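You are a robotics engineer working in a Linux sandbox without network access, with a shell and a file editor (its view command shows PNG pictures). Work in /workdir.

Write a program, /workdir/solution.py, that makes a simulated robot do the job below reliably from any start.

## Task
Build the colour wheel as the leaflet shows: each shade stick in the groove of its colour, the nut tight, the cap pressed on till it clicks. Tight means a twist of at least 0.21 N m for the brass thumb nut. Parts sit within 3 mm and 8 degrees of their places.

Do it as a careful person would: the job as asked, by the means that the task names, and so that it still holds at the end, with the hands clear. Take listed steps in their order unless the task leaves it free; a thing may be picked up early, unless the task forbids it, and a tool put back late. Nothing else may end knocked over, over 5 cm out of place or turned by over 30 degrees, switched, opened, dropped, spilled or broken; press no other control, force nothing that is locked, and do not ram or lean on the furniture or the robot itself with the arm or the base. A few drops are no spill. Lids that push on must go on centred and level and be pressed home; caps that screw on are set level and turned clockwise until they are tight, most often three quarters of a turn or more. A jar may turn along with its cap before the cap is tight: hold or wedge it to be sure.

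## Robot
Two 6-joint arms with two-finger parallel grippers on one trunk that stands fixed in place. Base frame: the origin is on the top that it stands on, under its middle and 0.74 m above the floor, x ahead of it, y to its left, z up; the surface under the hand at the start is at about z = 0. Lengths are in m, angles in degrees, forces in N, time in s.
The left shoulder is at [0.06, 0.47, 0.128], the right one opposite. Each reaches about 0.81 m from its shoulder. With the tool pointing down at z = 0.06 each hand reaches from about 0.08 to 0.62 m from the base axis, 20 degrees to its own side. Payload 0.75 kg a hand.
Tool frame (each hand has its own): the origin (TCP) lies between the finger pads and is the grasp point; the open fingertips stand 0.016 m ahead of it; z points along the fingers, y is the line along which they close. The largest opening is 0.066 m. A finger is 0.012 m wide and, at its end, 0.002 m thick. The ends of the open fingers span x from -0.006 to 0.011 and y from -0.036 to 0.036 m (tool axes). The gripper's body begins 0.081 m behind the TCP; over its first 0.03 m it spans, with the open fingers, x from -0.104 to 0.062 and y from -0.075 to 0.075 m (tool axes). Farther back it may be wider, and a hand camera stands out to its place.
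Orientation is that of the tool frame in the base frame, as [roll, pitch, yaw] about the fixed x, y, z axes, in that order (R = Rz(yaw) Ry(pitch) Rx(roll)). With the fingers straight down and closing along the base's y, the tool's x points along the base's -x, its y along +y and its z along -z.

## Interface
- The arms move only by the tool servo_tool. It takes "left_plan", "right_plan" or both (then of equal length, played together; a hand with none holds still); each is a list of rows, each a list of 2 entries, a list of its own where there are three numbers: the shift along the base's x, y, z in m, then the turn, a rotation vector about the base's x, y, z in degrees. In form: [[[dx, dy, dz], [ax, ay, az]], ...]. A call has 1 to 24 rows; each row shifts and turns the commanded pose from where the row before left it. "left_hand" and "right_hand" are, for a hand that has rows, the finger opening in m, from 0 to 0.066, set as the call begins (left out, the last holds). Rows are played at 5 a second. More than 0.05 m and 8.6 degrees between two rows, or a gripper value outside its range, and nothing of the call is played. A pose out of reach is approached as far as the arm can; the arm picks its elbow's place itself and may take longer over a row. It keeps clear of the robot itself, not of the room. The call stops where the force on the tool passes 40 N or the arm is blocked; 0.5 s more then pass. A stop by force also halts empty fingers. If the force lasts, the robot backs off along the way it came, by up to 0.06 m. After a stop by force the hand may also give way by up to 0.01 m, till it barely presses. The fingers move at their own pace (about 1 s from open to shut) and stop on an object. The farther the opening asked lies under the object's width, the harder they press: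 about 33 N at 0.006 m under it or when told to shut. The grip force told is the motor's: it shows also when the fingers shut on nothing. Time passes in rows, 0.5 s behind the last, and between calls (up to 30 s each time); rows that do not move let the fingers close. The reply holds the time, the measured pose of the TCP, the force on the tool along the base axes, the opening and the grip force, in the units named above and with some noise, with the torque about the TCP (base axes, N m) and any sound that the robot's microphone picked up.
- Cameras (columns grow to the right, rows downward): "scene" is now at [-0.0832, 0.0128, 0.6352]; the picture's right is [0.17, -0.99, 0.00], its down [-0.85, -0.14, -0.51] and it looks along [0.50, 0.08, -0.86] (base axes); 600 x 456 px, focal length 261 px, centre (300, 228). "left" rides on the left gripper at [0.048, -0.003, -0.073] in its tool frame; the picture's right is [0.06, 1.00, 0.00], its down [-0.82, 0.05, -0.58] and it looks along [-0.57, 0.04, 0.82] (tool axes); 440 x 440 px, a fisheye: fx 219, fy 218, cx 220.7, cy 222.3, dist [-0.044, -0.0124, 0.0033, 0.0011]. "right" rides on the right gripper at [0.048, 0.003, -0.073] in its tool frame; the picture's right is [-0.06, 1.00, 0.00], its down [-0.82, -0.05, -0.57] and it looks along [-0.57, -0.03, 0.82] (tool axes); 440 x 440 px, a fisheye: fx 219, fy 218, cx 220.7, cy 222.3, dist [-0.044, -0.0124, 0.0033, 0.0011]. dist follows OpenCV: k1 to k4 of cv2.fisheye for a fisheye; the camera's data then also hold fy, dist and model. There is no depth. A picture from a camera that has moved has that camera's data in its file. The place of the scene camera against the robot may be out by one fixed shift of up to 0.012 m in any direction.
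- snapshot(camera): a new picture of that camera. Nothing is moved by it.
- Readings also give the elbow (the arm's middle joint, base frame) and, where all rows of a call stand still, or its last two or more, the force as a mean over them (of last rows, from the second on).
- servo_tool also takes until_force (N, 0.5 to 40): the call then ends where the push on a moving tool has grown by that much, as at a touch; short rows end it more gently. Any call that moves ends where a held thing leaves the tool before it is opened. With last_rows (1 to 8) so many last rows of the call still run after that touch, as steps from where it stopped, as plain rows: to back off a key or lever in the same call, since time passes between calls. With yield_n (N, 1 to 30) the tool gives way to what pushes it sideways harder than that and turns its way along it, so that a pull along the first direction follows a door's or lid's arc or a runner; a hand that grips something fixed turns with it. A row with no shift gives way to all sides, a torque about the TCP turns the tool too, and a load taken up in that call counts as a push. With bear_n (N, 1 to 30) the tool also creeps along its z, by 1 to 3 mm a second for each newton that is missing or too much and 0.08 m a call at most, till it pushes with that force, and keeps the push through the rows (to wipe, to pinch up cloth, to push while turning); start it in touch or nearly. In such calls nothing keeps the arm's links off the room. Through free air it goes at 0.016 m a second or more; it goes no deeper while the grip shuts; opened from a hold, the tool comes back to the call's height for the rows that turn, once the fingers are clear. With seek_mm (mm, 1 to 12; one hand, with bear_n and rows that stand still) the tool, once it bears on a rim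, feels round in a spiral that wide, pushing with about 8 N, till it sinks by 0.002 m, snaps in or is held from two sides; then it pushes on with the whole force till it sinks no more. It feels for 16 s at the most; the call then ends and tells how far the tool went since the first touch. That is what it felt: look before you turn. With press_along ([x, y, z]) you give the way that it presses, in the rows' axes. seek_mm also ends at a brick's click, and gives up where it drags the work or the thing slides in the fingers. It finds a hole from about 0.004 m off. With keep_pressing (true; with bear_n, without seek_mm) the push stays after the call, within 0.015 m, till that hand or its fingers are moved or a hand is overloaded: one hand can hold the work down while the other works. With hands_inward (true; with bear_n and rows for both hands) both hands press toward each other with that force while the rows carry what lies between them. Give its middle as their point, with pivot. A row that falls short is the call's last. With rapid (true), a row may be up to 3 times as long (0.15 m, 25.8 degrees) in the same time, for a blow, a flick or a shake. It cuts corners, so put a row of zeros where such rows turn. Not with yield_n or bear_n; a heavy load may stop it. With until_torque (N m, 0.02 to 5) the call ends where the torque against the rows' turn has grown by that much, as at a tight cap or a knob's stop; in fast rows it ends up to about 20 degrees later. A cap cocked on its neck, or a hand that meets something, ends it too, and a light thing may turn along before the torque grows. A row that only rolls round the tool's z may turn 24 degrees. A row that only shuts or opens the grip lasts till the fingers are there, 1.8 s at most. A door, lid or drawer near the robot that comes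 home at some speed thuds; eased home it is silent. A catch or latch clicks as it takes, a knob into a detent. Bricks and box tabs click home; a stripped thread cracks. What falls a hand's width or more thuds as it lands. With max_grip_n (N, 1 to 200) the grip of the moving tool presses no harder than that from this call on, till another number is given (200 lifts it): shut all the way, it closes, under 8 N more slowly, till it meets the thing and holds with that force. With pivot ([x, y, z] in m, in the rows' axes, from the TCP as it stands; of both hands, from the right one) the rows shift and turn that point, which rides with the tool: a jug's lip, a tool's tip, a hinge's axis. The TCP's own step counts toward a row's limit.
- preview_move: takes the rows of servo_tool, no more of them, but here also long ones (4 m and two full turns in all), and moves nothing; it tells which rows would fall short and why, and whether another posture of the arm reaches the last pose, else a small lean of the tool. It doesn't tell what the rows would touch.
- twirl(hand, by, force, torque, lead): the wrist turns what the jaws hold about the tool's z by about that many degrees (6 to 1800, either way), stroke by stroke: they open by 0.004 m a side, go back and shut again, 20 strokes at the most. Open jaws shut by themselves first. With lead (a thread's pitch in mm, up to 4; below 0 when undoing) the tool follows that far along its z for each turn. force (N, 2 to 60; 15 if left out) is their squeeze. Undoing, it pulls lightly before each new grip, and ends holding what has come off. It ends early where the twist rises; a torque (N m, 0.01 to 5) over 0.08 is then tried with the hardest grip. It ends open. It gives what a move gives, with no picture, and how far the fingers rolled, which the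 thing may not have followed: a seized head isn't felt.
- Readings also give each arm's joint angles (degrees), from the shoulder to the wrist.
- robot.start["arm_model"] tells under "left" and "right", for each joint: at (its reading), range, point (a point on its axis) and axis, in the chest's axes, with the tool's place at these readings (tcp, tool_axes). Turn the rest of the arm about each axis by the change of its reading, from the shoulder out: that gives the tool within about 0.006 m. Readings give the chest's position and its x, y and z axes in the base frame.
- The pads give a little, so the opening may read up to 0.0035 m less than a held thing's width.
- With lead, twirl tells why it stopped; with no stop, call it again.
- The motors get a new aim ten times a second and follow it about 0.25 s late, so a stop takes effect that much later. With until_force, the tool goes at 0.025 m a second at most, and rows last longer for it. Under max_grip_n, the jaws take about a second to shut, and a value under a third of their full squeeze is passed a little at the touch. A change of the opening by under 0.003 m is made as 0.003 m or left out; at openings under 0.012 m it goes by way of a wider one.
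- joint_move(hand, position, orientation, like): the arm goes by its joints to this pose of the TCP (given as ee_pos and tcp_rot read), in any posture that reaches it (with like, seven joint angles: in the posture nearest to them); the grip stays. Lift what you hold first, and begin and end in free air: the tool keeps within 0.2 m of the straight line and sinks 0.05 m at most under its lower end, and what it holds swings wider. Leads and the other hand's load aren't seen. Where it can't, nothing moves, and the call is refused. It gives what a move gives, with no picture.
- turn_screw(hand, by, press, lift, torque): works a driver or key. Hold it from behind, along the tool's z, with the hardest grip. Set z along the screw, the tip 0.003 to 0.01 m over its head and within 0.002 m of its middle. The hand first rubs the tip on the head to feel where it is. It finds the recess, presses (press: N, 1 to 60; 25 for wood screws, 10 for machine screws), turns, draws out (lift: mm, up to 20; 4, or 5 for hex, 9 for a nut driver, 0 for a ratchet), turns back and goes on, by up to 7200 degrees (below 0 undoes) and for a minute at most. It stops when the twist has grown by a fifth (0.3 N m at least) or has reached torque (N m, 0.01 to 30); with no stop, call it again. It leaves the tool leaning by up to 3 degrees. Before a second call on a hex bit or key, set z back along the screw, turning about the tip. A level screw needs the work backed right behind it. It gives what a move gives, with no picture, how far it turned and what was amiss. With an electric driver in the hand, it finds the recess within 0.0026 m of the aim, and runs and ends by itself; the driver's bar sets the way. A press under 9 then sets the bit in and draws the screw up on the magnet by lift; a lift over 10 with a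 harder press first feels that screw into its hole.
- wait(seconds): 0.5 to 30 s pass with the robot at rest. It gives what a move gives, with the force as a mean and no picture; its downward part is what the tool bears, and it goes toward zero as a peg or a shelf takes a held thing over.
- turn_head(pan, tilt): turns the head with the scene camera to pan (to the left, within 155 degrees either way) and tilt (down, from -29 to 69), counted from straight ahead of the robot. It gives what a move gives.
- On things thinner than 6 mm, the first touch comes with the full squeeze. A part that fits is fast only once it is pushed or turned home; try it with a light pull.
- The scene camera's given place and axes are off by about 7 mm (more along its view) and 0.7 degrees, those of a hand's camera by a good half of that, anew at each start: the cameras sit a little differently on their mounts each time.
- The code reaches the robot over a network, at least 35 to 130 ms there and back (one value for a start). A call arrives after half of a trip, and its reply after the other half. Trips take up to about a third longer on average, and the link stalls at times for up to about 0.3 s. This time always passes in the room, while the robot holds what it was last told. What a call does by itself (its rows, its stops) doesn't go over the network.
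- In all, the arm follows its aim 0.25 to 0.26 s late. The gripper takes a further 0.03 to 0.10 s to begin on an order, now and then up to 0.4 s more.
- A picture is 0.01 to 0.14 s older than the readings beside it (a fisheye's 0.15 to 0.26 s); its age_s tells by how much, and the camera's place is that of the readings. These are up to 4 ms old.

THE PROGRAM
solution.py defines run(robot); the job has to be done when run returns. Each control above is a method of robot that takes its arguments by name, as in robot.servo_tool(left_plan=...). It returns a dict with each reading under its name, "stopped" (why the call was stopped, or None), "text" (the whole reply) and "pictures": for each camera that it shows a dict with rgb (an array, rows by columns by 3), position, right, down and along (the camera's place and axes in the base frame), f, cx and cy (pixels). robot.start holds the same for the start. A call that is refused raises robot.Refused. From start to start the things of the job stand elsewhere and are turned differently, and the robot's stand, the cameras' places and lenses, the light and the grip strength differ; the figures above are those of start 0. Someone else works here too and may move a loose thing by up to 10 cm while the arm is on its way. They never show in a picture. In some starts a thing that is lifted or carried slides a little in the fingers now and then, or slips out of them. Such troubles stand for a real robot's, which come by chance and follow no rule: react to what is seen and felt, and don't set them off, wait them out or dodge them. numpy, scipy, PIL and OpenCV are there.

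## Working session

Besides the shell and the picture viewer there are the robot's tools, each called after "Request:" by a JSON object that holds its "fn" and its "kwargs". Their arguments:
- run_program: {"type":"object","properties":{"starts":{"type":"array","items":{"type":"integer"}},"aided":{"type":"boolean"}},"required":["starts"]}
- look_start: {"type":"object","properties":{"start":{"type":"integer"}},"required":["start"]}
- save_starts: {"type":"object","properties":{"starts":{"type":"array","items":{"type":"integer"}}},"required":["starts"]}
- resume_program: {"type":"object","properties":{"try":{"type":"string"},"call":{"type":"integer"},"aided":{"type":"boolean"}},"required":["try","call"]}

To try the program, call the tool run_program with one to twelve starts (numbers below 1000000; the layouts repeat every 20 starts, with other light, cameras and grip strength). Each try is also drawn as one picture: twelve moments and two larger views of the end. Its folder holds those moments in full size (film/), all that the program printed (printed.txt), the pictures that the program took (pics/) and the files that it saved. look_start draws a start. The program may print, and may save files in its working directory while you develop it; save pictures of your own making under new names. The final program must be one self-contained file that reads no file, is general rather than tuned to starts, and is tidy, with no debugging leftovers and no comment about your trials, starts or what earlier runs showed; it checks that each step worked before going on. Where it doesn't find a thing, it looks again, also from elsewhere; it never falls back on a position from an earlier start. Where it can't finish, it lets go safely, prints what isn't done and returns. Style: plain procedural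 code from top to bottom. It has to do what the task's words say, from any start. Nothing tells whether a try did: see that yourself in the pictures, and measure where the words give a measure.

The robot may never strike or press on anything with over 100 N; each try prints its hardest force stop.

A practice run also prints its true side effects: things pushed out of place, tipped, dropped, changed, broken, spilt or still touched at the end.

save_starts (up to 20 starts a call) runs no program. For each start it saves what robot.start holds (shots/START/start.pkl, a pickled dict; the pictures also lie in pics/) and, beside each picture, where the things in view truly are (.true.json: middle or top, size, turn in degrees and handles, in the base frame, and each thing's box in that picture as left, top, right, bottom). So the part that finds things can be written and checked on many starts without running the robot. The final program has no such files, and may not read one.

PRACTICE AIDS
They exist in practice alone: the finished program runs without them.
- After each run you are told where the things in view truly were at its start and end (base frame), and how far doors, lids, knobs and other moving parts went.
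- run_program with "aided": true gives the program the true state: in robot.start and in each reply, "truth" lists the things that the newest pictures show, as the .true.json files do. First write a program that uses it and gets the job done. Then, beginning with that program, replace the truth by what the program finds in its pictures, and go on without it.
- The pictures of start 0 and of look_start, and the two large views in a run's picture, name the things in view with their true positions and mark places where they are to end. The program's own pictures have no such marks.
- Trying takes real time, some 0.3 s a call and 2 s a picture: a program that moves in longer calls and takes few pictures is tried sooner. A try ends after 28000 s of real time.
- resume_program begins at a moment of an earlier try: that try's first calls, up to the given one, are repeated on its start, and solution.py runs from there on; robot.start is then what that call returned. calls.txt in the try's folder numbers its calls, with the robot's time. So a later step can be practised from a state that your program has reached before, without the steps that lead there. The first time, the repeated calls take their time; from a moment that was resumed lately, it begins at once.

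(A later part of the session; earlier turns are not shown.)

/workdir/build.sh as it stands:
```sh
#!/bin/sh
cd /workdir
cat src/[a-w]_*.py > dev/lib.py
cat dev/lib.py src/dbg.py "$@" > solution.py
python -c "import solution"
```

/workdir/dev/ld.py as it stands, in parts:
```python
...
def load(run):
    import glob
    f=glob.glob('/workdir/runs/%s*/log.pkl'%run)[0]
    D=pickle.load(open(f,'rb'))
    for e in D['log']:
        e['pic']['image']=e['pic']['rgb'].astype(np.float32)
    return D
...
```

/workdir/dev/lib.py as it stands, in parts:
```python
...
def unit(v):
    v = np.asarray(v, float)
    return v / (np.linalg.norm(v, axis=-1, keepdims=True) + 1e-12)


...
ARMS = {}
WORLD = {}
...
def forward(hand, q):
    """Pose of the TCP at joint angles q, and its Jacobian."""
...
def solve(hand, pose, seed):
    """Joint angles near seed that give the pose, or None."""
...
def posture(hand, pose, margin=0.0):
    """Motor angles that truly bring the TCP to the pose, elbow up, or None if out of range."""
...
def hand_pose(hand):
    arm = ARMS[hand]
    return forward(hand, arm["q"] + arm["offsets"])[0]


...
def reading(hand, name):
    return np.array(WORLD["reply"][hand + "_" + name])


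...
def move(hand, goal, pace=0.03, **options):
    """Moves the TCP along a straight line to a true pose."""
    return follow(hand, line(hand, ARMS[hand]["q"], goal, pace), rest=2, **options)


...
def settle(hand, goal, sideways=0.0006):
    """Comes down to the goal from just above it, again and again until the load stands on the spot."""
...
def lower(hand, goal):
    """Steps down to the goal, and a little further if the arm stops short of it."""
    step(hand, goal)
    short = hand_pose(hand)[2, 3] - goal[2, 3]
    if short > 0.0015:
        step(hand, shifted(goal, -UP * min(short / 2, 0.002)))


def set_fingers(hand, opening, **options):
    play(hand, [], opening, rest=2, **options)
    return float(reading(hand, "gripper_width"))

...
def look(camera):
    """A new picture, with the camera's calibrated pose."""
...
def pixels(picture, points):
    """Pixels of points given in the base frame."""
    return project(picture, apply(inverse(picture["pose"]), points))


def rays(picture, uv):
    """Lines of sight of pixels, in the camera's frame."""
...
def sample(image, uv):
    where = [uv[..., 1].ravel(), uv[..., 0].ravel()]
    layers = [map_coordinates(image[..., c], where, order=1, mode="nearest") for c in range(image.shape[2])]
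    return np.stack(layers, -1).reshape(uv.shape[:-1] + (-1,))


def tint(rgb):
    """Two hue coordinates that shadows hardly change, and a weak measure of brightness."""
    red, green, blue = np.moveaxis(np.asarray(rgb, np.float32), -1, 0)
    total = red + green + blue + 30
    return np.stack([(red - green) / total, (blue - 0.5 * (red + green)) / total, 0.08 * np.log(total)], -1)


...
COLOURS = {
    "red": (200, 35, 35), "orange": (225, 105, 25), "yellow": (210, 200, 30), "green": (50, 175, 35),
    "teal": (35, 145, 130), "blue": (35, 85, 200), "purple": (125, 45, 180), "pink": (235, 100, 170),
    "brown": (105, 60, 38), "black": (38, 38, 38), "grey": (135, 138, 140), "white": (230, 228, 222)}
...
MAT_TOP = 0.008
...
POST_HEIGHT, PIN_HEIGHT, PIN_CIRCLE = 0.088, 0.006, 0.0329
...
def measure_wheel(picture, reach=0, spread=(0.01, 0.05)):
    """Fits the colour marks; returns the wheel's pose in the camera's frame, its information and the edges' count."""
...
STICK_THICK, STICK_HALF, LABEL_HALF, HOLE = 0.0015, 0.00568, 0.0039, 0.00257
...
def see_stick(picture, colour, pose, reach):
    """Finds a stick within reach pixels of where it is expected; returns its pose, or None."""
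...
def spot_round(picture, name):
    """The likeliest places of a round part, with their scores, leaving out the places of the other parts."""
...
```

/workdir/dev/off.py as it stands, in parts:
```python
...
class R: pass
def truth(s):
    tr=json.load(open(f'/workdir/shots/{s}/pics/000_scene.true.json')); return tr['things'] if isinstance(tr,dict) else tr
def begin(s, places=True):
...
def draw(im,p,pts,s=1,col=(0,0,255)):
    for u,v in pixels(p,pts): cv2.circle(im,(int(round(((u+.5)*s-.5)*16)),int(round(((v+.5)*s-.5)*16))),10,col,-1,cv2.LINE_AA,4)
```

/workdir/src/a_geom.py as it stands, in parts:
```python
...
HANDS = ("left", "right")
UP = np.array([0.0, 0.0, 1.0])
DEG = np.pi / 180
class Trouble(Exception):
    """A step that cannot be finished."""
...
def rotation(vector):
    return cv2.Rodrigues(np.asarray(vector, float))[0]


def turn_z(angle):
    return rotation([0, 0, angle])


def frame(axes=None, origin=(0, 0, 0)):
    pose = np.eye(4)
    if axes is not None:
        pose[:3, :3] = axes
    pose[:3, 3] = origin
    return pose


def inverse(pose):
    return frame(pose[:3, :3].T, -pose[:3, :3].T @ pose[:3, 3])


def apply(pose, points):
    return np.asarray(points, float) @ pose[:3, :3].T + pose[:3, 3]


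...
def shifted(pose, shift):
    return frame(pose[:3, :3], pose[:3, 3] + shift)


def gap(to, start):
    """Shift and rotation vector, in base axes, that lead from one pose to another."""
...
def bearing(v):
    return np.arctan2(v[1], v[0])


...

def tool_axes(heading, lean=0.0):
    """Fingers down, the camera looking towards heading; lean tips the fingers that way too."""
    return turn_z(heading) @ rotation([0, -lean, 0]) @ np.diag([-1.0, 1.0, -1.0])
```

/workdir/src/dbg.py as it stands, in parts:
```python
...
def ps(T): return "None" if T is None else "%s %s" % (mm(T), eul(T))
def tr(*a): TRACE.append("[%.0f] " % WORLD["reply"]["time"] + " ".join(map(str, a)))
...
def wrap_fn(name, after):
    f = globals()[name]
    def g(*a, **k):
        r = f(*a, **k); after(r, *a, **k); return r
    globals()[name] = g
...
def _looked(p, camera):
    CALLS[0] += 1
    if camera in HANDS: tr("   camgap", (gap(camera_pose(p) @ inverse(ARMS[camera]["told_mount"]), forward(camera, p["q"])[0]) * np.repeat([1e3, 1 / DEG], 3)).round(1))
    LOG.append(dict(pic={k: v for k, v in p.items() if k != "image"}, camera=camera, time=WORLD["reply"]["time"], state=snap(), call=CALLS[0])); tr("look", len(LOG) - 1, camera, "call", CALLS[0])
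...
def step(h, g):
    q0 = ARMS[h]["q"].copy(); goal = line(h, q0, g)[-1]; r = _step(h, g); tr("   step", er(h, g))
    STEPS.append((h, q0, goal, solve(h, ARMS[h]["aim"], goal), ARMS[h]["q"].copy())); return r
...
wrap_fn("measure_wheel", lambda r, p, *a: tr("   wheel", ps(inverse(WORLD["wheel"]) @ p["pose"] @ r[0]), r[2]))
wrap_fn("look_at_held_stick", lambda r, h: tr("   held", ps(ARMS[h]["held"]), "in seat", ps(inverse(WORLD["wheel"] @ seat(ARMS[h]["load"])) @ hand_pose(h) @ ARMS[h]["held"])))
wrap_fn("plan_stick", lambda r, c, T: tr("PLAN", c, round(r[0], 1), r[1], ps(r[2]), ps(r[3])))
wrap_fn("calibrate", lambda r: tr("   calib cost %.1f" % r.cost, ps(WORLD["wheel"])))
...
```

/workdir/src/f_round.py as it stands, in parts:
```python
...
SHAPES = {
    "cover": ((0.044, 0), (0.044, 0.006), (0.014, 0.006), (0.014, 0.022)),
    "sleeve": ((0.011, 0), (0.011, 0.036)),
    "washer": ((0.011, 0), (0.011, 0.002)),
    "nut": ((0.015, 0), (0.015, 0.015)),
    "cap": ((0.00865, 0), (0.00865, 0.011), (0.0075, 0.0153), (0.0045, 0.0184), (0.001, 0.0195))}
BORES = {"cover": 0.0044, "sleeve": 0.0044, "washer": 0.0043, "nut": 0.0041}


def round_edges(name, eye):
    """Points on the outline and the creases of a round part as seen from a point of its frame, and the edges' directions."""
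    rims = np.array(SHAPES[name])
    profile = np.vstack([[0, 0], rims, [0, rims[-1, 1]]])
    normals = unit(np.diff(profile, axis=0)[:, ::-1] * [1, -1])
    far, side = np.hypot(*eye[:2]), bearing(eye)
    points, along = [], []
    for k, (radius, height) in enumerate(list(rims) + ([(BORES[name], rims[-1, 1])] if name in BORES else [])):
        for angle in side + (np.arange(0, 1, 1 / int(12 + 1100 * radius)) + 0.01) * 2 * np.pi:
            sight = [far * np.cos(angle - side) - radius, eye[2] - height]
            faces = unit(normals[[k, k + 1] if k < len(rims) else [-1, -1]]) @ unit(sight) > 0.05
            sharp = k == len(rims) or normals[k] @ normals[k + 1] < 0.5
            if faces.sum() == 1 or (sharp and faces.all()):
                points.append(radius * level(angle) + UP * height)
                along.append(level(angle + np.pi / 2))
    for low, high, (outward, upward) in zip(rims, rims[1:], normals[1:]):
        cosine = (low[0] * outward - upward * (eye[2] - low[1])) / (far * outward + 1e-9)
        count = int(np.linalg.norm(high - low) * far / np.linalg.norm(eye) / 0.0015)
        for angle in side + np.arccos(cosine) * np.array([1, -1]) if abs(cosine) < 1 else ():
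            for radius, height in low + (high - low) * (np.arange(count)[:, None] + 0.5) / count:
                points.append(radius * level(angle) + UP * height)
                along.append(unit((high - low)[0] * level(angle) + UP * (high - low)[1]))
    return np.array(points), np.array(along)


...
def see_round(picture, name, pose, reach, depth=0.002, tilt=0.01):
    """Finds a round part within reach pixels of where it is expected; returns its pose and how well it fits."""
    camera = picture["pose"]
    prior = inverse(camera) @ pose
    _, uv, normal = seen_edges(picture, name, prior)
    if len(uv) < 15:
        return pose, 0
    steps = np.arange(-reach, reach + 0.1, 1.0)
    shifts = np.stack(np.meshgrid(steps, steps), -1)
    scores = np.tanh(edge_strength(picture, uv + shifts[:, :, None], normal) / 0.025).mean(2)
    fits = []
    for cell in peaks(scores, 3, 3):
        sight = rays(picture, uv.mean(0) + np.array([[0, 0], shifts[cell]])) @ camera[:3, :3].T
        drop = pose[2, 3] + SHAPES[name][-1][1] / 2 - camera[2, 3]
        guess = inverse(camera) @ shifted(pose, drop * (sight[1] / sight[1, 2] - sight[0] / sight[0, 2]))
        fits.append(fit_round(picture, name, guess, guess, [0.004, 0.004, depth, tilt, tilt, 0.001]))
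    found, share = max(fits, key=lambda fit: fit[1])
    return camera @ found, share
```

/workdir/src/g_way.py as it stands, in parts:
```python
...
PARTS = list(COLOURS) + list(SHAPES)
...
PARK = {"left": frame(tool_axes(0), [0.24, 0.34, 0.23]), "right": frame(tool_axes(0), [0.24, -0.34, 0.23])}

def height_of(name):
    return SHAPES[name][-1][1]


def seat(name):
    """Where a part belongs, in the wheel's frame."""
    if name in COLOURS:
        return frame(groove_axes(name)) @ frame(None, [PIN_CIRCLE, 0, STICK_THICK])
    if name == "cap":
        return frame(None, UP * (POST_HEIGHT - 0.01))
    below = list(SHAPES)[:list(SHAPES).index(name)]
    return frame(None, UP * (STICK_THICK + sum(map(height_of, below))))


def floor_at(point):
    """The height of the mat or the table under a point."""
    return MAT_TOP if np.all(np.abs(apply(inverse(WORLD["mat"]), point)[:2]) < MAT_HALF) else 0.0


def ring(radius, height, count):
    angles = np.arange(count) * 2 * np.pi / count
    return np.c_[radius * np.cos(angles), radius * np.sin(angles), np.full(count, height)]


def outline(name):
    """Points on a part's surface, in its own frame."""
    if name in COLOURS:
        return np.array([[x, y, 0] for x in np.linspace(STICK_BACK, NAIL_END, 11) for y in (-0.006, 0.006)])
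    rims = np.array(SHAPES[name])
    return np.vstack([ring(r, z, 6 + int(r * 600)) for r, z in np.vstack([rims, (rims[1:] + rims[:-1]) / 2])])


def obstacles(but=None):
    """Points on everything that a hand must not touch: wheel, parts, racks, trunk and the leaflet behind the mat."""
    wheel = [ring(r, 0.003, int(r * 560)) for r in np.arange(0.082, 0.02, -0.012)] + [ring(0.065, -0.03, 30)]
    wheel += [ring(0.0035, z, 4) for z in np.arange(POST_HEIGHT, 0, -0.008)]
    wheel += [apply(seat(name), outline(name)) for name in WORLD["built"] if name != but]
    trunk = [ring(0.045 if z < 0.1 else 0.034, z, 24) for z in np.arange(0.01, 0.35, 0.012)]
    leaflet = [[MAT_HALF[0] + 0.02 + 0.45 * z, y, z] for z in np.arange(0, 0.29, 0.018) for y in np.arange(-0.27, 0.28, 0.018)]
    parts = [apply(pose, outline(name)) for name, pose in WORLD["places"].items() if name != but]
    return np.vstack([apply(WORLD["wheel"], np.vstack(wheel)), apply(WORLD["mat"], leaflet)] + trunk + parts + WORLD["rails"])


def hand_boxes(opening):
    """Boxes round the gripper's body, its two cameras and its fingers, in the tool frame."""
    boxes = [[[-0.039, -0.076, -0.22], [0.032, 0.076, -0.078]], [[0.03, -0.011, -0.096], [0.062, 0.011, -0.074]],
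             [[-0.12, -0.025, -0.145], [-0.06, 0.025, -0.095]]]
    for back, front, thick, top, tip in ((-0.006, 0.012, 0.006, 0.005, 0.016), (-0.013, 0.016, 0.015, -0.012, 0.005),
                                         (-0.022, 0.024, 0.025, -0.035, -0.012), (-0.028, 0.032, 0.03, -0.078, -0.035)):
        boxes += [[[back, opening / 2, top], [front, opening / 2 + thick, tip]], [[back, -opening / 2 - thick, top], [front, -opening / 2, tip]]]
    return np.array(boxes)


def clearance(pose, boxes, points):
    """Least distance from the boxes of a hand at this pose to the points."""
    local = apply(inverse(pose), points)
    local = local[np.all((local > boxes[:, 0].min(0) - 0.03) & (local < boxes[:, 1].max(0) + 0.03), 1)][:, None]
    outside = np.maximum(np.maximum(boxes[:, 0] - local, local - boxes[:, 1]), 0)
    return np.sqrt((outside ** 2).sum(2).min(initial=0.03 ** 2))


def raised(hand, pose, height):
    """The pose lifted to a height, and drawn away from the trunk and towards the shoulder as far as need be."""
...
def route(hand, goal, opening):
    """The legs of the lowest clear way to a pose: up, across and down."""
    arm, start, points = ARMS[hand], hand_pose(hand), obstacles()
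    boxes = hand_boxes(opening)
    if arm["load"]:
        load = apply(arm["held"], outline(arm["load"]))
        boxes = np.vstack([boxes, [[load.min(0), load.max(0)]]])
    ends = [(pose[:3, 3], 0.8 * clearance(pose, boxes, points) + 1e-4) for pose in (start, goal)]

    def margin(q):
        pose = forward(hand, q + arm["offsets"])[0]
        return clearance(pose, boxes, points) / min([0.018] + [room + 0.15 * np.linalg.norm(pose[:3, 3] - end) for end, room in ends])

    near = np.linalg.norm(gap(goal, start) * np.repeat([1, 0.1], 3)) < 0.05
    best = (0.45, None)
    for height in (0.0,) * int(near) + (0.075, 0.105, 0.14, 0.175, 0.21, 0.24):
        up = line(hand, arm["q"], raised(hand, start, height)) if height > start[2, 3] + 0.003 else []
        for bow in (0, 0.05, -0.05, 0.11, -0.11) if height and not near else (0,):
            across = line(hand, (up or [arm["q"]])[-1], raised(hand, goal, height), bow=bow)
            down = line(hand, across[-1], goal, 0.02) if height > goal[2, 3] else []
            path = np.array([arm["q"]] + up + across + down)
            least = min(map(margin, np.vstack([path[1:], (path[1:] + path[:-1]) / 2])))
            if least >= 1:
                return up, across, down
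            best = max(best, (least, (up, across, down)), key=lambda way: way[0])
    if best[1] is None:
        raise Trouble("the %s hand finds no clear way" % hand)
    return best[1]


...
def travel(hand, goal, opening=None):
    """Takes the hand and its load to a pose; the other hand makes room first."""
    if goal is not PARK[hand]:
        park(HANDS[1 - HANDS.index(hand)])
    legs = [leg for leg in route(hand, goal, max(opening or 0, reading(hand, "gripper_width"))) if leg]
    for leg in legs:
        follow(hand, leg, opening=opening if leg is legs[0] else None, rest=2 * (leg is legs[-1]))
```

View /tmp/a.png

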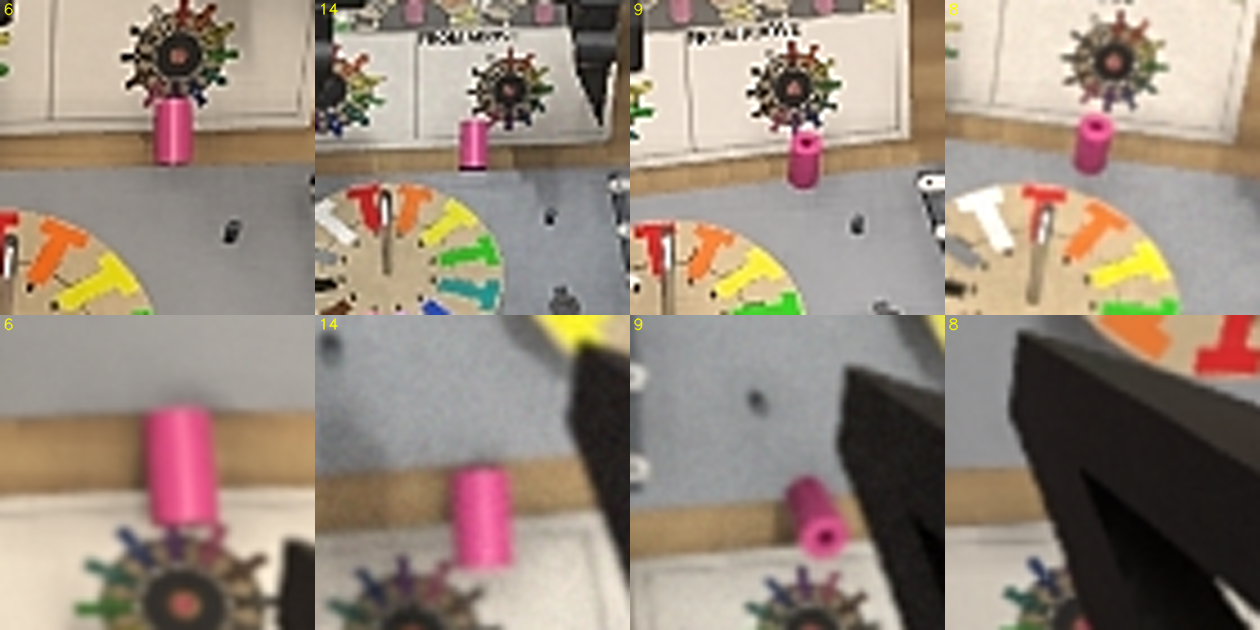

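```bash
cd /workdir; python - <<'E'
s=open('src/f_round.py').read()
s=s.replace('"nut": ((0.015, 0), (0.015, 0.015)),','"nut": ((0.015, 0.004), (0.015, 0.015)),')
s=s.replace("profile = np.vstack([[0, 0], rims, [0, rims[-1, 1]]])","profile = np.vstack([[0, rims[0, 1]], rims, [0, rims[-1, 1]]])")
s=s.replace('''BORES = {"cover": 0.0044, "sleeve": 0.0044, "washer": 0.0043, "nut": 0.0041}
''','''BORES = {"cover": 0.0044, "sleeve": 0.0044, "washer": 0.0043, "nut": 0.0041}
PAINTS = {"cover": (40, 40, 42), "sleeve": (190, 50, 105), "washer": (120, 118, 112), "nut": (150, 115, 35), "cap": (190, 50, 105)}


def height_of(name):
    return SHAPES[name][-1][1]
''')
s=s.replace("drop = pose[2, 3] + SHAPES[name][-1][1] / 2 - camera[2, 3]","drop = apply(pose, UP * height_of(name) / 2)[2] - camera[2, 3]")
s+='''

def shows_paint(picture, pose, name):
    """Whether a round part has about the hue that it should."""
    spots = ring(SHAPES[name][-1][0] * 0.7, height_of(name), 12) * [1, 1, 1 if pose[2, 2] > 0.9 else 0.5]
    seen = np.median(tint(sample(picture["image"], pixels(picture, apply(pose, spots)))), 0)
    return np.linalg.norm(seen - tint(PAINTS[name])) < 0.2


def see_round_anyhow(picture, name, pose):
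    """Finds a round part that may stand, lean or lie about where it is expected; returns its pose and how well it fits."""
    centre, middle = apply(pose, UP * height_of(name) / 2), frame(None, -UP * height_of(name) / 2)
    best = see_round(picture, name, frame(None, pose[:3, 3]), 36)
    if name != "washer" and best[1] < 0.9:
        for tilt in (15,) if name == "cover" else (55, 90):
            for heading in np.arange(0, 360, 30) * DEG:
                axes = turn_z(heading) @ rotation([0, tilt * DEG, 0])
                guess = frame(axes, centre) @ middle
                guess = shifted(guess, UP * (pose[2, 3] - apply(guess, outline(name))[:, 2].min()))
                found, share = see_round(picture, name, guess, 24, 0.004, 0.15)
                best = max(best, (found, share - 0.1), key=lambda fit: fit[1])
    return best
'''
open('src/f_round.py','w').write(s)
s=open('src/g_way.py').read()
s=s.replace('''def height_of(name):
    return SHAPES[name][-1][1]


''','')
a=s.index('def ring('); b=s.index('def outline')
ring=s[a:b]; s=s[:a]+s[b:]
open('src/g_way.py','w').write(s)
s=open('src/a_geom.py').read()
s=s.replace('def tool_axes',ring+'def tool_axes')
open('src/a_geom.py','w').write(s)
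E
cat > src/h_plan.py <<'E'


# ---------------------------------------------------------------- choosing grips

OPENINGS = {"cover": 0.046, "sleeve": 0.038, "washer": 0.038, "nut": 0.046, "cap": 0.033, **{colour: 0.028 for colour in COLOURS}}
# Where a round part is gripped: the height on its axis, and how far the fingertips reach past that point.
GRIP_POINTS = {"cover": (0.016, 0.007), "sleeve": (0.018, 0.008), "washer": (0.001, 0.004), "nut": (0.0095, 0.007), "cap": (0.007, 0.0048)}
TIP = np.array([0.003, 0, 0.016])
NAIL = np.array([0.062, 0, 0])


def strain(hand, pose, name, points, rise=0.02):
    """How awkward a pose is for the hand, by reach and by room; infinite where it will not do."""
    postures = [posture(hand, shifted(pose, UP * z), 2 * DEG) for z in (rise, 0)]
    if postures[0] is None or postures[1] is None:
        return np.inf
    boxes = hand_boxes(OPENINGS[name])
    room, above = (clearance(shifted(pose, UP * z), boxes, points) for z in (0, 0.015))
    lowest = pose[2, 3] + (boxes[:3] * pose[2, :3]).min(1).sum(1).min()
    if room < 0.002 or lowest < MAT_TOP + 0.006:
        return np.inf
    return max(0, 42 - postures[0][2] / DEG) / 6 + max(0, 0.005 - room) * 400 + max(0, 0.012 - above) * 500


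def round_grip(name, heading, lean):
    """The tool's pose in the frame of a round part."""
    height, reach = GRIP_POINTS[name]
    axes = tool_axes(heading, lean)
    return frame(axes, UP * height - axes @ [0.002, 0, TIP[2] - reach])


def grips(name, pose):
    """Ways to take a part that lies at this pose: their cost and the tool's pose in the part's frame."""
    floor = floor_at(pose[:3, 3])
    if name in COLOURS:
        flat = pose[2, 3] < floor + 0.006
        for cost, lean in ((0, 0), (2, 6)) if flat else ((0, 7), (1, 12), (2, 0)):
            axes = tool_axes(0, lean * DEG)
            yield cost, frame(axes, NAIL - UP * (0.002 if flat else 0.0065) - axes @ TIP)
        return
    upright = pose[2, 2] > np.cos(12 * DEG)
    headings = np.arange(0, 360, 15) * DEG if upright else bearing(pose[2]) + np.array([0, np.pi])
    for lean in (0, 10, -10, 20, -20, 30) if upright else range(-80, 81, 5):
        for heading in headings:
            grip = round_grip(name, heading, lean * DEG)
            slant = np.arccos(-(pose @ grip)[2, 2]) / DEG
            lowest = apply(pose @ grip, TIP + [[0.005, 0, 0], [-0.005, 0, 0]])[:, 2].min()
            across = abs((pose @ grip)[:3, 1] @ WORLD["mat"][:3, 0]) if name == "washer" and pose[2, 3] > floor + 0.004 else 0
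            if slant < 56 and across < 0.4:
                yield (lean / 20) ** 2 + (slant / 30) ** 2 + 3 * across, shifted(grip, pose[2, :3] * max(0, floor - 0.0005 - lowest))


def holds(name, grip):
    """Ways to hold a part over its place: their cost and its pose in the wheel's frame as it goes over the pin or post."""
    if name in COLOURS:
        return [((pitch - 2) / 4 + (roll / 5) ** 2, seat(name) @ frame(rotation([0, -pitch * DEG, 0]) @ rotation([roll * DEG, 0, 0])))
                for pitch in (2, 7) for roll in (0, 5, -5, 10, -10, 14, -14)]
    return [(0, frame(turn_z(turn * DEG), UP * (POST_HEIGHT - 0.006))) for turn in range(0, 360, 30)]


def placing(hand, name, grip, points):
    """The easiest way to hold a part over its place with this grip: cost and pose in the wheel's frame."""
    ways = [(np.inf, None)]
    for cost, hold in holds(name, grip):
        goal = WORLD["wheel"] @ hold @ grip
        cost += strain(hand, goal, name, points)
        if name in SHAPES and cost < np.inf:
            cost += 0.2 * abs(posture(hand, goal)[5]) + strain(hand, shifted(goal, UP * (seat(name)[2, 3] - hold[2, 3] + 0.004)), name, points)
        ways.append((cost, hold))
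    return min(ways, key=lambda way: way[0])


def takings(name, pose, points):
    """For each hand and lean the easiest way to take a part: cost, hand and grip, the best first."""
    best = {}
    for hand in HANDS:
        for cost, grip in grips(name, pose):
            cost += strain(hand, pose @ grip, name, points)
            if cost < np.inf:
                cost += 0.2 * abs(posture(hand, pose @ grip)[5]) * (name in SHAPES)
                key = (hand, round(grip[2, 0], 2))
                best[key] = min(best.get(key, (np.inf,)), (cost, hand, grip), key=lambda way: way[0])
    return sorted(best.values(), key=lambda way: way[0])


def plan(name, pose):
    """The easiest way for one hand to bring a part to its place: cost, hand and grip."""
    points, best = obstacles(name), (np.inf, None, None)
    for cost, hand, grip in takings(name, pose, points):
        if cost < best[0]:
            best = min(best, (cost + placing(hand, name, grip, points)[0], hand, grip), key=lambda way: way[0])
    return best


def free_spots(name):
    """Poses on the mat or the table, clear of everything, where a part could be set down; those between the arms first."""
    points = obstacles(name)
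    tree, spots = cKDTree(points[points[:, 2] < 0.08, :2]), []
    offset = frame(None, UP * STICK_THICK - NAIL) if name in COLOURS else np.eye(4)
    for x in np.arange(0.1, 0.42, 0.015):
        for y in np.arange(-0.18, 0.181, 0.02):
            for heading in np.arange(0, 360, 30 if name in COLOURS else 360) * DEG:
                pose = frame(turn_z(heading), [x, y, 0]) @ offset
                body = apply(pose, outline(name))
                floors = {floor_at(corner + spare) for corner in body[::len(body) // 3] for spare in ring(0.022, 0, 4)}
                room = tree.query(body[:, :2])[0].min()
                if len(floors) == 1 and room > 0.018:
                    spots.append((np.hypot(x - 0.16, y) - 3 * min(room, 0.04), shifted(pose, UP * floors.pop())))
    return [spot for _, spot in sorted(spots, key=lambda entry: entry[0])]


def nearer_hand(name):
    place = apply(WORLD["wheel"] @ seat(name), NAIL * (name in COLOURS))
    return min(HANDS, key=lambda hand: np.linalg.norm(place - ARMS[hand]["shoulder"]))


def plan_relay(hand, name, grip):
    """A pose to set a part down at with this grip, from where the hand nearer to its place can take it."""
    points, taker = obstacles(name), nearer_hand(name)
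    for spot in free_spots(name):
        for turn in (0,) if name in COLOURS else np.arange(0, 360, 45) * DEG:
            spot = spot @ frame(turn_z(turn))
            at = shifted(spot @ grip, UP * 0.006)
            if clearance(at, hand_boxes(0.05), points) > 0.015 and strain(hand, at, name, points, 0.06) < 1:
                if any(cost + strain(taker, spot @ other, name, points, 0.06) < 1 for cost, other in grips(name, spot) if cost < 1):
                    return spot
                break
    raise Trouble("there is no room to set the %s down" % title(name))
E
cat > src/k_sticks.py <<'E'


# ---------------------------------------------------------------- handling parts

def flattened(pose):
    """The pose with its slight tilt left out; a marked tilt is kept."""
    return frame(turn_z(bearing(pose[:3, 0])), pose[:3, 3]) if pose[2, 2] > np.cos(5 * DEG) else pose


def see(picture, name, pose, reach, loose=False):
    """Finds a part near a pose, which may be loose in tilt too; returns None if it is not there."""
    if name in COLOURS:
        return see_stick(picture, name, pose, reach)
    pose, share = see_round(picture, name, pose, reach, *(0.003, 0.04) if loose else ())
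    return pose if share > 0.45 else None


def look_at_part(hand, name, reach):
    """Measures a loose part anew from where the hand stands."""
    pose = WORLD["places"].pop(name)
    pose = see(look(hand), name, pose, reach, pose[2, 2] < 0.99)
    if pose is None:
        raise Trouble("the %s is not where it was" % title(name))
    WORLD["places"][name] = flattened(pose)
    return WORLD["places"][name]


def look_at_load(hand):
    """Measures how the load sits in the fingers; returns the picture."""
    arm, picture = ARMS[hand], look(hand)
    pose = see(picture, arm["load"], hand_pose(hand) @ arm["held"], 24, True)
    if pose is None or reading(hand, "gripper_width") < 0.006:
        raise Trouble("the %s is not in the fingers as it should be" % title(arm["load"]))
    arm["held"] = inverse(hand_pose(hand)) @ pose
    return picture


def look_at_wheel(picture):
    """The wheel's pose as this close picture shows it."""
    pose, _, count = measure_wheel(picture, 0, (0.002, 0.008))
    if count < 45 or np.linalg.norm(gap(picture["pose"] @ pose, WORLD["wheel"])[:3]) > 0.002:
        other, _, more = measure_wheel(picture, 24, (0.004, 0.02))
        pose, count = (other, more) if more > count else (pose, count)
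    if count < 30:
        raise Trouble("the wheel is not where it was")
    pose = picture["pose"] @ pose
    shift = gap(pose, WORLD["wheel"])
    if np.linalg.norm(shift[:2]) > 0.003 or abs(shift[5]) > 2 * DEG:
        WORLD["wheel"] = frame(turn_z(shift[5]) @ WORLD["wheel"][:3, :3], WORLD["wheel"][:3, 3] + shift[:3] * [1, 1, 0])
    return pose


def take(hand, name, grip):
    """Picks a part up with this grip."""
    arm = ARMS[hand]
    travel(hand, shifted(WORLD["places"][name] @ grip, UP * 0.035), OPENINGS[name])
    pose = look_at_part(hand, name, 30)
    step(hand, shifted(pose @ grip, UP * 0.012))
    pose = look_at_part(hand, name, 8)
    lower(hand, pose @ grip)
    width = set_fingers(hand, 0.0, max_grip_n=18)
    if abs(width - (OPENINGS[name] - 0.0165)) > 0.004:
        raise Trouble("the fingers missed the %s" % title(name))
    arm.update(load=name, held=inverse(hand_pose(hand)) @ WORLD["places"].pop(name))
    move(hand, shifted(hand_pose(hand), UP * 0.016), 0.008)
    look_at_load(hand)


def let_go(hand):
    """Opens the fingers and lifts them clear; returns the pose at which the load was left."""
    arm = ARMS[hand]
    pose = hand_pose(hand) @ arm["held"]
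    set_fingers(hand, OPENINGS[arm["load"]])
    arm.update(load=None, held=np.eye(4))
    move(hand, shifted(hand_pose(hand), UP * 0.02), 0.01)
    return pose


def set_down(hand):
    """Sets the load down at a free spot."""
    arm, name = ARMS[hand], ARMS[hand]["load"]
    spot = plan_relay(hand, name, inverse(arm["held"]))
    travel(hand, shifted(spot @ inverse(arm["held"]), UP * 0.025))
    look_at_load(hand)
    goal = spot @ inverse(arm["held"])
    lower(hand, shifted(goal, UP * max(0.001, floor_at(spot[:3, 3]) + 0.001 - apply(goal, TIP)[2])))
    let_go(hand)
    WORLD["places"][name] = spot
    look_at_part(hand, name, 24)


def engage(hand, hold, wheel=None):
    """Lines the load's hole up over the pin or post and lowers it on to it; returns the pose that it was brought to."""
    arm, lowered = ARMS[hand], False
    for _ in range(8):
        picture = look_at_load(hand)
        goal = (look_at_wheel(picture) if wheel is None else wheel) @ hold
        miss = gap(goal, hand_pose(hand) @ arm["held"])
        aside, above = np.linalg.norm(miss[:2]), -miss[2]
        if lowered and aside < (0.0016 if wheel is None else 0.003) and above < 0.0035:
            return goal
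        if lowered:
            move(hand, shifted(hand_pose(hand), UP * 0.013), 0.007)
        elif aside < 0.0008 and above < 0.012:
            lower(hand, shifted(goal @ inverse(arm["held"]), UP * 0.0003))
        else:
            settle(hand, shifted(goal @ inverse(arm["held"]), UP * 0.0085))
        lowered = not lowered and aside < 0.0008 and above < 0.012
    raise Trouble("the %s does not go on" % title(arm["load"]))


def seat_stick(hand, hold):
    """Lowers the held stick's hole over its pin, lets go and checks that it lies in its groove."""
    arm, colour = ARMS[hand], ARMS[hand]["load"]
    travel(hand, shifted(WORLD["wheel"] @ hold @ inverse(arm["held"]), UP * 0.022))
    goal = engage(hand, hold)
    WORLD["places"][colour] = let_go(hand)
    picture = look(hand)
    pose = see_stick(picture, colour, goal @ inverse(hold) @ seat(colour), 12)
    if pose is None:
        raise Trouble("the %s stick is not seen in its groove" % colour)
    miss = gap(inverse(look_at_wheel(picture) @ seat(colour)) @ pose, np.eye(4))
    if np.linalg.norm(miss[:2]) > 0.0018 or miss[2] > 0.002 or abs(miss[5]) > 5 * DEG or np.linalg.norm(miss[3:5]) > 6 * DEG:
        WORLD["places"][colour] = pose
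        raise Trouble("the %s stick does not lie in its groove" % colour)
    del WORLD["places"][colour]


def put_on_post(hand, hold):
    """Brings the held part's bore over the tip of the post; returns the wheel's pose as seen on the way."""
    arm = ARMS[hand]
    above = shifted(WORLD["wheel"] @ hold @ inverse(arm["held"]), UP * 0.02)
    travel(hand, raised(hand, shifted(above, np.cross(above[:3, 1], UP) * 0.06 * (arm["load"] == "cover")), 0))
    wheel = look_at_wheel(look_at_load(hand))
    travel(hand, shifted(wheel @ hold @ inverse(arm["held"]), UP * 0.02))
    engage(hand, hold, wheel)
    return wheel


def slide_down(hand, wheel, hold):
    """Leads the held part down the post and leaves it on the parts below."""
    arm, name = ARMS[hand], ARMS[hand]["load"]
    end = seat(name)[2, 3] + (0.0045 if name == "washer" else 0.002)
    for height in np.linspace(hold[2, 3], end, int((hold[2, 3] - end) / 0.02) + 2)[1:]:
        step(hand, wheel @ frame(hold[:3, :3], UP * height) @ inverse(arm["held"]))
    look_at_load(hand)
    let_go(hand)


def pick(name):
    """Takes a part with a hand that can bring it to its place, by way of the table if it has to change hands."""
    cost, hand, grip = plan(name, WORLD["places"][name])
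    if cost > 4 and hand != nearer_hand(name):
        ways = takings(name, WORLD["places"][name], obstacles(name))
        if not ways:
            raise Trouble("no hand can take the %s" % title(name))
        take(ways[0][1], name, ways[0][2])
        set_down(ways[0][1])
        cost, hand, grip = plan(name, WORLD["places"][name])
    if hand is None:
        raise Trouble("no hand can bring the %s to its place" % title(name))
    take(hand, name, grip)
    return hand, placing(hand, name, grip, obstacles(name))[1]


def inspect(name, guess):
    """Looks straight down on a place where a part may be, and notes its pose if it is there."""
    points, views = obstacles(), []
    for hand in HANDS:
        for turn in np.arange(-150, 151, 30) * DEG:
            heading = bearing(guess[:3, 3] - ARMS[hand]["shoulder"]) + turn
            for lean, height in ((0, 0.065), (20, 0.085), (0, 0.11), (30, 0.13)):
                axes = tool_axes(heading, lean * DEG)
                view = frame(axes, guess[:3, 3] + UP * height - (axes @ ARMS[hand]["mount"][:3, 3]) * [1, 1, 0])
                q = posture(hand, shifted(view, UP * 0.02), 3 * DEG)
                if q is not None and clearance(view, hand_boxes(0.066), points) > 0.018:
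                    views.append((abs(turn) / 2 + 30 * height + max(0, 1.1 - q[2]) * 3, hand, view))
    if not views:
        return False
    _, hand, view = min(views, key=lambda entry: entry[0])
    travel(hand, view, 0.066)
    picture = look(hand)
    pose, share = see_round_anyhow(picture, name, guess)
    if share < 0.55 or not shows_paint(picture, pose, name):
        return False
    WORLD["places"][name] = flattened(pose)
    return True
E
python - <<'E'
s=open('/workdir/src/g_way.py').read()
s=s.replace('def seat(name):','''def title(name):
    return name + " stick" * (name in COLOURS)


def seat(name):''')
open('/workdir/src/g_way.py','w').write(s)
s=open('/workdir/src/dbg.py').read()
s=s.replace('look_at_held_stick','look_at_load')
s=s.replace('''wrap_fn("plan_stick", lambda r, c, T: tr("PLAN", c, round(r[0], 1), r[1], ps(r[2]), ps(r[3])))''','''wrap_fn("plan", lambda r, c, T: tr("PLAN", c, round(r[0], 1), r[1], ps(r[2])))
_see = see
def see(p, n, T, reach, loose=False):
    r = _see(p, n, T, reach, loose)
    if n in SHAPES: tr("   see", n, None if r is None else ps(inverse(T) @ r), "at", ps(r), "share %.2f" % SHARE[0])
    return r
SHARE = [0]
wrap_fn("see_round", lambda r, *a: SHARE.__setitem__(0, r[1]))
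wrap_fn("see_round_anyhow", lambda r, p, n, T: tr("   anyhow", n, ps(r[0]), round(r[1], 2), shows_paint(p, r[0], n)))''')
s=s.replace('''    if camera in HANDS: tr("   camgap"''','''    if 0: tr("   camgap"''')
open('/workdir/src/dbg.py','w').write(s)
E
./build.sh; cd dev; cat > p1.py <<'E'
from off import *
def scene(s):
    p,P=begin(s)
    for n in ('cap','nut'):
        if n not in P: P[n]=spot_round(p,n)[0][1]
    if s in (6,14):
        t=[t for t in truth(s) if 'sleeve' in t['name']][0]; P['sleeve']=frame(rotation([0,t['tilt']*DEG,0]),t['centre'])@frame(None,[0,0,-0.018])
    if s==6: P['cap']=frame(turn_z(1.0)@rotation([0,np.pi/2,0]),P['cap'][:3,3]+UP*0.00865)@frame(None,[0,0,-0.01])
if __name__=='__main__':
  for s in map(int,sys.argv[2:]):
    scene(s); out=[]; t=time.time()
    for c in PARTS:
      if c in SHAPES or sys.argv[1]=='all':
        cost,h,g=plan(c,WORLD['places'][c]); txt=c
        if cost>4 and h!=nearer_hand(c):
            try:
                w=takings(c,WORLD['places'][c],obstacles(c))[0]; spot=plan_relay(w[1],c,w[2]); txt+=' (%.0f) R[%.2f %.2f]'%(cost,*spot[:2,3]); cost,h,g=plan(c,spot)
            except (Trouble,IndexError) as e: txt+=' FAIL %s'%e
        del WORLD['places'][c]
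        if h is None: out.append(txt+' NONE')
        else:
            hold=placing(h,c,g,obstacles(c))[1]
            goal=WORLD['wheel']@hold@g; ARMS[h].update(q=posture(h,PARK[h]),load=c,held=inverse(g))
            try: route(h,shifted(goal,UP*0.02),0.012)
            except Trouble as e: txt+=' NOROUTE'
            ARMS[h]['load']=None
            if cost>3 or len(txt)>len(c) or c in SHAPES: out.append('%s %s %.0f lean%.0f'%(txt,h[0],cost,np.arcsin(-g[2,0])/DEG))
      WORLD['places'].pop(c,0); WORLD['built'].append(c)
    print(s,round(time.time()-t),' | '.join(out),flush=True)
E
python p1.py round 0 1 2 3 4 5 6 7 8 9 > /tmp/o1 & python p1.py round 10 11 12 13 14 15 16 17 18 19; wait; cat /tmp/o1
```

```text
10 2 cover l 0 lean10 | sleeve l 1 lean10 | washer r 0 lean-0 | nut r 0 lean-0 | cap r 0 lean-0
11 2 cover l 0 lean-0 | sleeve r 0 lean-0 | washer r 0 lean-0 | nut l 0 lean-0 | cap l 1 lean-0
12 2 cover l 0 lean10 | sleeve FAIL list index out of range NONE | washer FAIL list index out of range NONE | nut l 0 lean10 | cap l 1 lean-10
13 2 cover l 0 lean-0 | sleeve r 0 lean-0 | washer FAIL list index out of range NONE | nut r 0 lean-0 | cap l 0 lean-0
14 2 cover l 0 lean10 | sleeve FAIL list index out of range NONE | washer FAIL list index out of range NONE | nut r 0 lean-0 | cap l 0 lean10
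15 2 cover l 0 lean10 | sleeve r 0 lean10 | washer FAIL list index out of range NONE | nut l 0 lean10 | cap l 1 lean10
16 2 cover l 0 lean-0 | sleeve r 0 lean-0 | washer FAIL list index out of range NONE | nut l 0 lean-0 | cap FAIL list index out of range NONE
17 2 cover l 0 lean10 | sleeve FAIL list index out of range NONE | washer FAIL list index out of range NONE | nut l 0 lean-0 | cap l 0 lean-0
18 2 cover NOROUTE r 1 lean20 | sleeve r 0 lean-0 | washer r 0 lean-0 | nut r 0 lean10 | cap r 0 lean-0
19 2 cover l 0 lean10 | sleeve r 0 lean-0 | washer FAIL list index out of range NONE | nut l 2 lean10 | cap r 0 lean-0
0 2 cover l 0 lean10 | sleeve r 0 lean10 | washer FAIL list index out of range NONE | nut r 1 lean10 | cap l 0 lean10
1 2 cover l 0 lean10 | sleeve r 0 lean10 | washer FAIL list index out of range NONE | nut r 0 lean10 | cap l 0 lean10
2 2 cover l 0 lean10 | sleeve r 4 lean-10 | washer FAIL list index out of range NONE | nut l 0 lean10 | cap l 0 lean10
3 2 cover l 1 lean10 | sleeve r 0 lean-0 | washer FAIL list index out of range NONE | nut l 1 lean10 | cap r 0 lean10
4 2 cover l 0 lean-0 | sleeve l 0 lean-0 | washer r 1 lean10 | nut l 0 lean-0 | cap r 0 lean10
5 2 cover NOROUTE l 2 lean20 | sleeve r 0 lean-0 | washer FAIL list index out of range NONE | nut r 0 lean-0 | cap r 0 lean-0
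6 2 cover l 0 lean10 | sleeve r 15 lean-65 | washer FAIL list index out of range NONE | nut r 0 lean-0 | cap (8) R[0.16 0.06] r 0 lean-0
7 2 cover l 0 lean-0 | sleeve r 0 lean-0 | washer r 0 lean-0 | nut l 0 lean-0 | cap r 0 lean-0
8 2 cover l 0 lean10 | sleeve r 4 lean-0 | washer FAIL list index out of range NONE | nut l 0 lean10 | cap r 1 lean10
9 2 cover NOROUTE l 2 lean20 | sleeve r 0 lean-0 | washer FAIL list index out of range NONE | nut r 0 lean-0 | cap l 2 lean20
```

```bash
cd /workdir/dev; cat > q1.py <<'E'
from off import *
D=load('019_start0'); ims=[]
for i in (19,92):
    p=at(D,i); h=p['hand']; im=bgr(p['image']**0.6*9,1.5); o=p['opening']; T=hand_pose(h)
    d=np.arange(0,0.075,0.005)
    for sg in (1,-1):
        for y,col in ((0*d,(0,255,0)),(np.minimum(0.002+0.45*d,0.03),(0,0,255))):
            draw(im,p,apply(T,np.c_[0.0095+0.28*d,sg*(o/2+y),0.016-d]),1.5,col)
        draw(im,p,apply(T,np.c_[-0.003-0.37*d,sg*(o/2+0*d),0.016-d]),1.5,(255,255,0))
    ims.append(im[200:660]); print(h,o)
cv2.imwrite('/tmp/a.png',np.hstack(ims))
E
python q1.py
```

```text
right 0.066
right 0.0281
```

View /tmp/a.png

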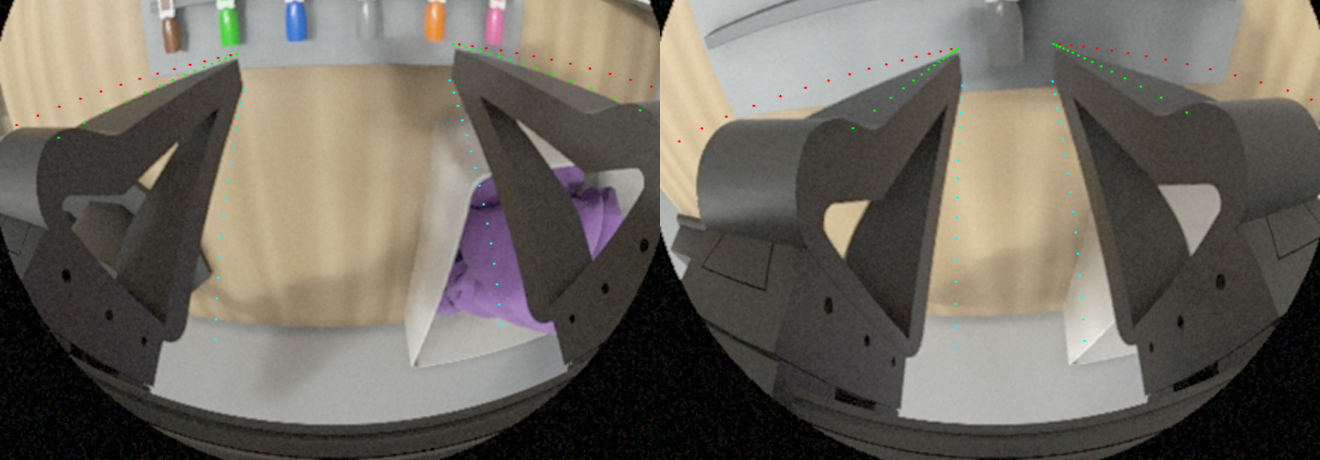

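```bash
cd /workdir/dev; cat > q1.py <<'E'
from off import *
D=load('019_start0')
obs={19:{-1:[(238,58),(150,95),(75,127)],1:[(457,50),(540,77),(625,105)]},92:{-1:[(295,54),(230,87),(165,120)],1:[(396,50),(470,75),(545,101)]}}
for sg in (-1,1):
    N=[];b=[]
    for i in obs:
        p=at(D,i); M=ARMS[p['hand']]['mount']; uv=(np.array(obs[i][sg],float)+[0,200])/1.5
        r=rays(p,uv)@M[:3,:3].T; n=unit(np.cross(r[0],r[-1])); N.append(n); b.append(n@(M[:3,3]-[0,sg*p['opening']/2,0]))
    N=np.array(N);b=np.array(b)
    for d in (0,0.02,0.04,0.06):
        z=0.016-d; print(sg,d,(np.linalg.solve(N[:,:2],b-N[:,2]*z)*1e3).round(1))
E
python q1.py
```

```text
-1 0 [7.9 0. ]
-1 0.02 [13.3 -3. ]
-1 0.04 [18.7 -6.1]
-1 0.06 [24.1 -9.2]
1 0 [ 7.7 -0.3]
1 0.02 [12.6  5. ]
1 0.04 [17.6 10.3]
1 0.06 [22.5 15.7]
```

```bash
cd /workdir; python - <<'E'
s=open('src/g_way.py').read()
a=s.index('    for back, front, thick, top, tip'); b=s.index('    return np.array(boxes)')
s=s[:a]+'''    lengths = (0, 0.009, 0.02, 0.032, 0.044, 0.06, 0.094)
    for near, far in zip(lengths, lengths[1:]):
        back, front, thick = max(-0.003 - 0.35 * far, -0.028), min(0.008 + 0.27 * far, 0.032), 0.003 + 0.26 * far if far <= 0.06 else 0.04
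        boxes += [[[back, inner, 0.016 - far], [front, inner + thick, 0.016 - near]] for inner in (opening / 2, -opening / 2 - thick)]
'''+s[b:]
s=s.replace('''    if arm["load"]:
        load = apply(arm["held"], outline(arm["load"]))
        boxes = np.vstack([boxes, [[load.min(0), load.max(0)]]])
    ends = [(pose[:3, 3], 0.8 * clearance(pose, boxes, points) + 1e-4) for pose in (start, goal)]

    def margin(q):
        pose = forward(hand, q + arm["offsets"])[0]
        return clearance(pose, boxes, points) / min([0.018] + [room + 0.15 * np.linalg.norm(pose[:3, 3] - end) for end, room in ends])
''','''    load = outline(arm["load"]) if arm["load"] else np.zeros((1, 3))

    def room(pose):
        return min(clearance(pose, boxes, points), clearance(pose @ arm["held"], np.array([[load.min(0), load.max(0)]]), points) if arm["load"] else 1)

    def margin(q):
        pose = forward(hand, q + arm["offsets"])[0]
        return (room(pose) + 0.001) / min([0.018] + [0.001 + spare + 0.15 * np.linalg.norm(pose[:3, 3] - end) for end, spare in ends])

    ends = [(pose[:3, 3], 0.8 * room(pose)) for pose in (start, goal)]''')
s=s.replace('''def obstacles(but=None):
    """Points on everything that a hand must not touch: wheel, parts, racks, trunk and the leaflet behind the mat."""''','''def obstacles(but=None, coming=()):
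    """Points on everything that a hand must not touch: wheel, parts in place or coming, loose parts, racks, trunk and leaflet."""''')
s=s.replace('''for name in WORLD["built"] if name != but]''','''for name in WORLD["built"] + list(coming) if name != but]''')
open('src/g_way.py','w').write(s)
s=open('src/h_plan.py').read()
s=s.replace('''OPENINGS = {"cover": 0.046, "sleeve": 0.038, "washer": 0.038, "nut": 0.046, "cap": 0.033, **{colour: 0.028 for colour in COLOURS}}''','''WIDTHS = {"cover": 0.028, "sleeve": 0.022, "washer": 0.022, "nut": 0.03, "cap": 0.0173, **{colour: 0.0124 for colour in COLOURS}}
OPENINGS = {name: width + (0.011 if name == "washer" else 0.015) for name, width in WIDTHS.items()}''')
s=s.replace("across < 0.4:","across < 0.55:")
open('src/h_plan.py','w').write(s)
s=open('src/k_sticks.py').read()
s=s.replace("abs(width - (OPENINGS[name] - 0.0165)) > 0.004","abs(width - WIDTHS[name]) > 0.004")
open('src/k_sticks.py','w').write(s)
E
./build.sh; cd dev; python p1.py round 0 1 2 3 4 5 6 7 8 9 > /tmp/o1 & python p1.py round 10 11 12 13 14 15 16 17 18 19; wait; cat /tmp/o1
```

```text
10 2 cover l 0 lean10 | sleeve l 1 lean10 | washer r 0 lean-0 | nut r 0 lean-0 | cap r 0 lean-0
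11 2 cover l 0 lean-0 | sleeve r 0 lean-0 | washer r 0 lean-0 | nut l 0 lean-0 | cap r 1 lean-10
12 3 cover l 0 lean10 | sleeve r 3 lean20 | washer (7) R[0.16 -0.00] r 0 lean10 | nut l 0 lean10 | cap l 1 lean10
13 3 cover l 0 lean-0 | sleeve r 0 lean-0 | washer (7) R[0.16 0.12] l 0 lean-0 | nut r 0 lean-0 | cap l 0 lean-0
14 2 cover l 0 lean10 | sleeve FAIL list index out of range NONE | washer r 4 lean-10 | nut r 0 lean-0 | cap l 0 lean10
15 2 cover l 0 lean10 | sleeve r 0 lean10 | washer r 7 lean30 | nut l 0 lean10 | cap l 0 lean10
16 2 cover l 0 lean-0 | sleeve r 0 lean-0 | washer r 7 lean30 | nut l 0 lean-0 | cap r 3 lean20
17 3 cover l 0 lean10 | sleeve r 3 lean10 | washer (7) R[0.13 -0.00] l 0 lean-0 | nut l 0 lean-0 | cap l 0 lean-0
18 2 cover r 1 lean20 | sleeve r 0 lean-0 | washer r 0 lean-0 | nut r 0 lean10 | cap r 0 lean-0
19 2 cover l 0 lean10 | sleeve r 0 lean-0 | washer r 7 lean-20 | nut l 1 lean10 | cap r 0 lean-0
0 3 cover l 0 lean10 | sleeve r 0 lean10 | washer (7) R[0.13 0.02] l 0 lean-0 | nut l 1 lean10 | cap l 0 lean10
1 2 cover l 0 lean10 | sleeve r 0 lean10 | washer r 7 lean30 | nut r 0 lean10 | cap l 0 lean10
2 2 cover l 0 lean10 | sleeve r 1 lean-10 | washer r 7 lean30 | nut l 0 lean10 | cap l 0 lean10
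3 2 cover l 0 lean10 | sleeve r 0 lean-0 | washer r 6 lean-20 | nut l 1 lean10 | cap r 0 lean-0
4 2 cover l 0 lean-0 | sleeve l 0 lean-0 | washer r 1 lean10 | nut l 0 lean-0 | cap r 0 lean10
5 2 cover l 2 lean20 | sleeve r 0 lean-0 | washer r 7 lean30 | nut r 0 lean-0 | cap r 0 lean-0
6 3 cover l 0 lean10 | sleeve r 14 lean-65 | washer r 7 lean-20 | nut r 0 lean-0 | cap (8) R[0.16 0.06] r 0 lean-0
7 2 cover l 0 lean-0 | sleeve r 0 lean-0 | washer r 0 lean-0 | nut l 0 lean-0 | cap r 0 lean-0
8 2 cover l 0 lean10 | sleeve l 2 lean20 | washer r 7 lean30 | nut l 0 lean10 | cap r 1 lean10
9 2 cover l 2 lean20 | sleeve r 0 lean-0 | washer r 7 lean30 | nut r 0 lean-0 | cap r 0 lean-0
```

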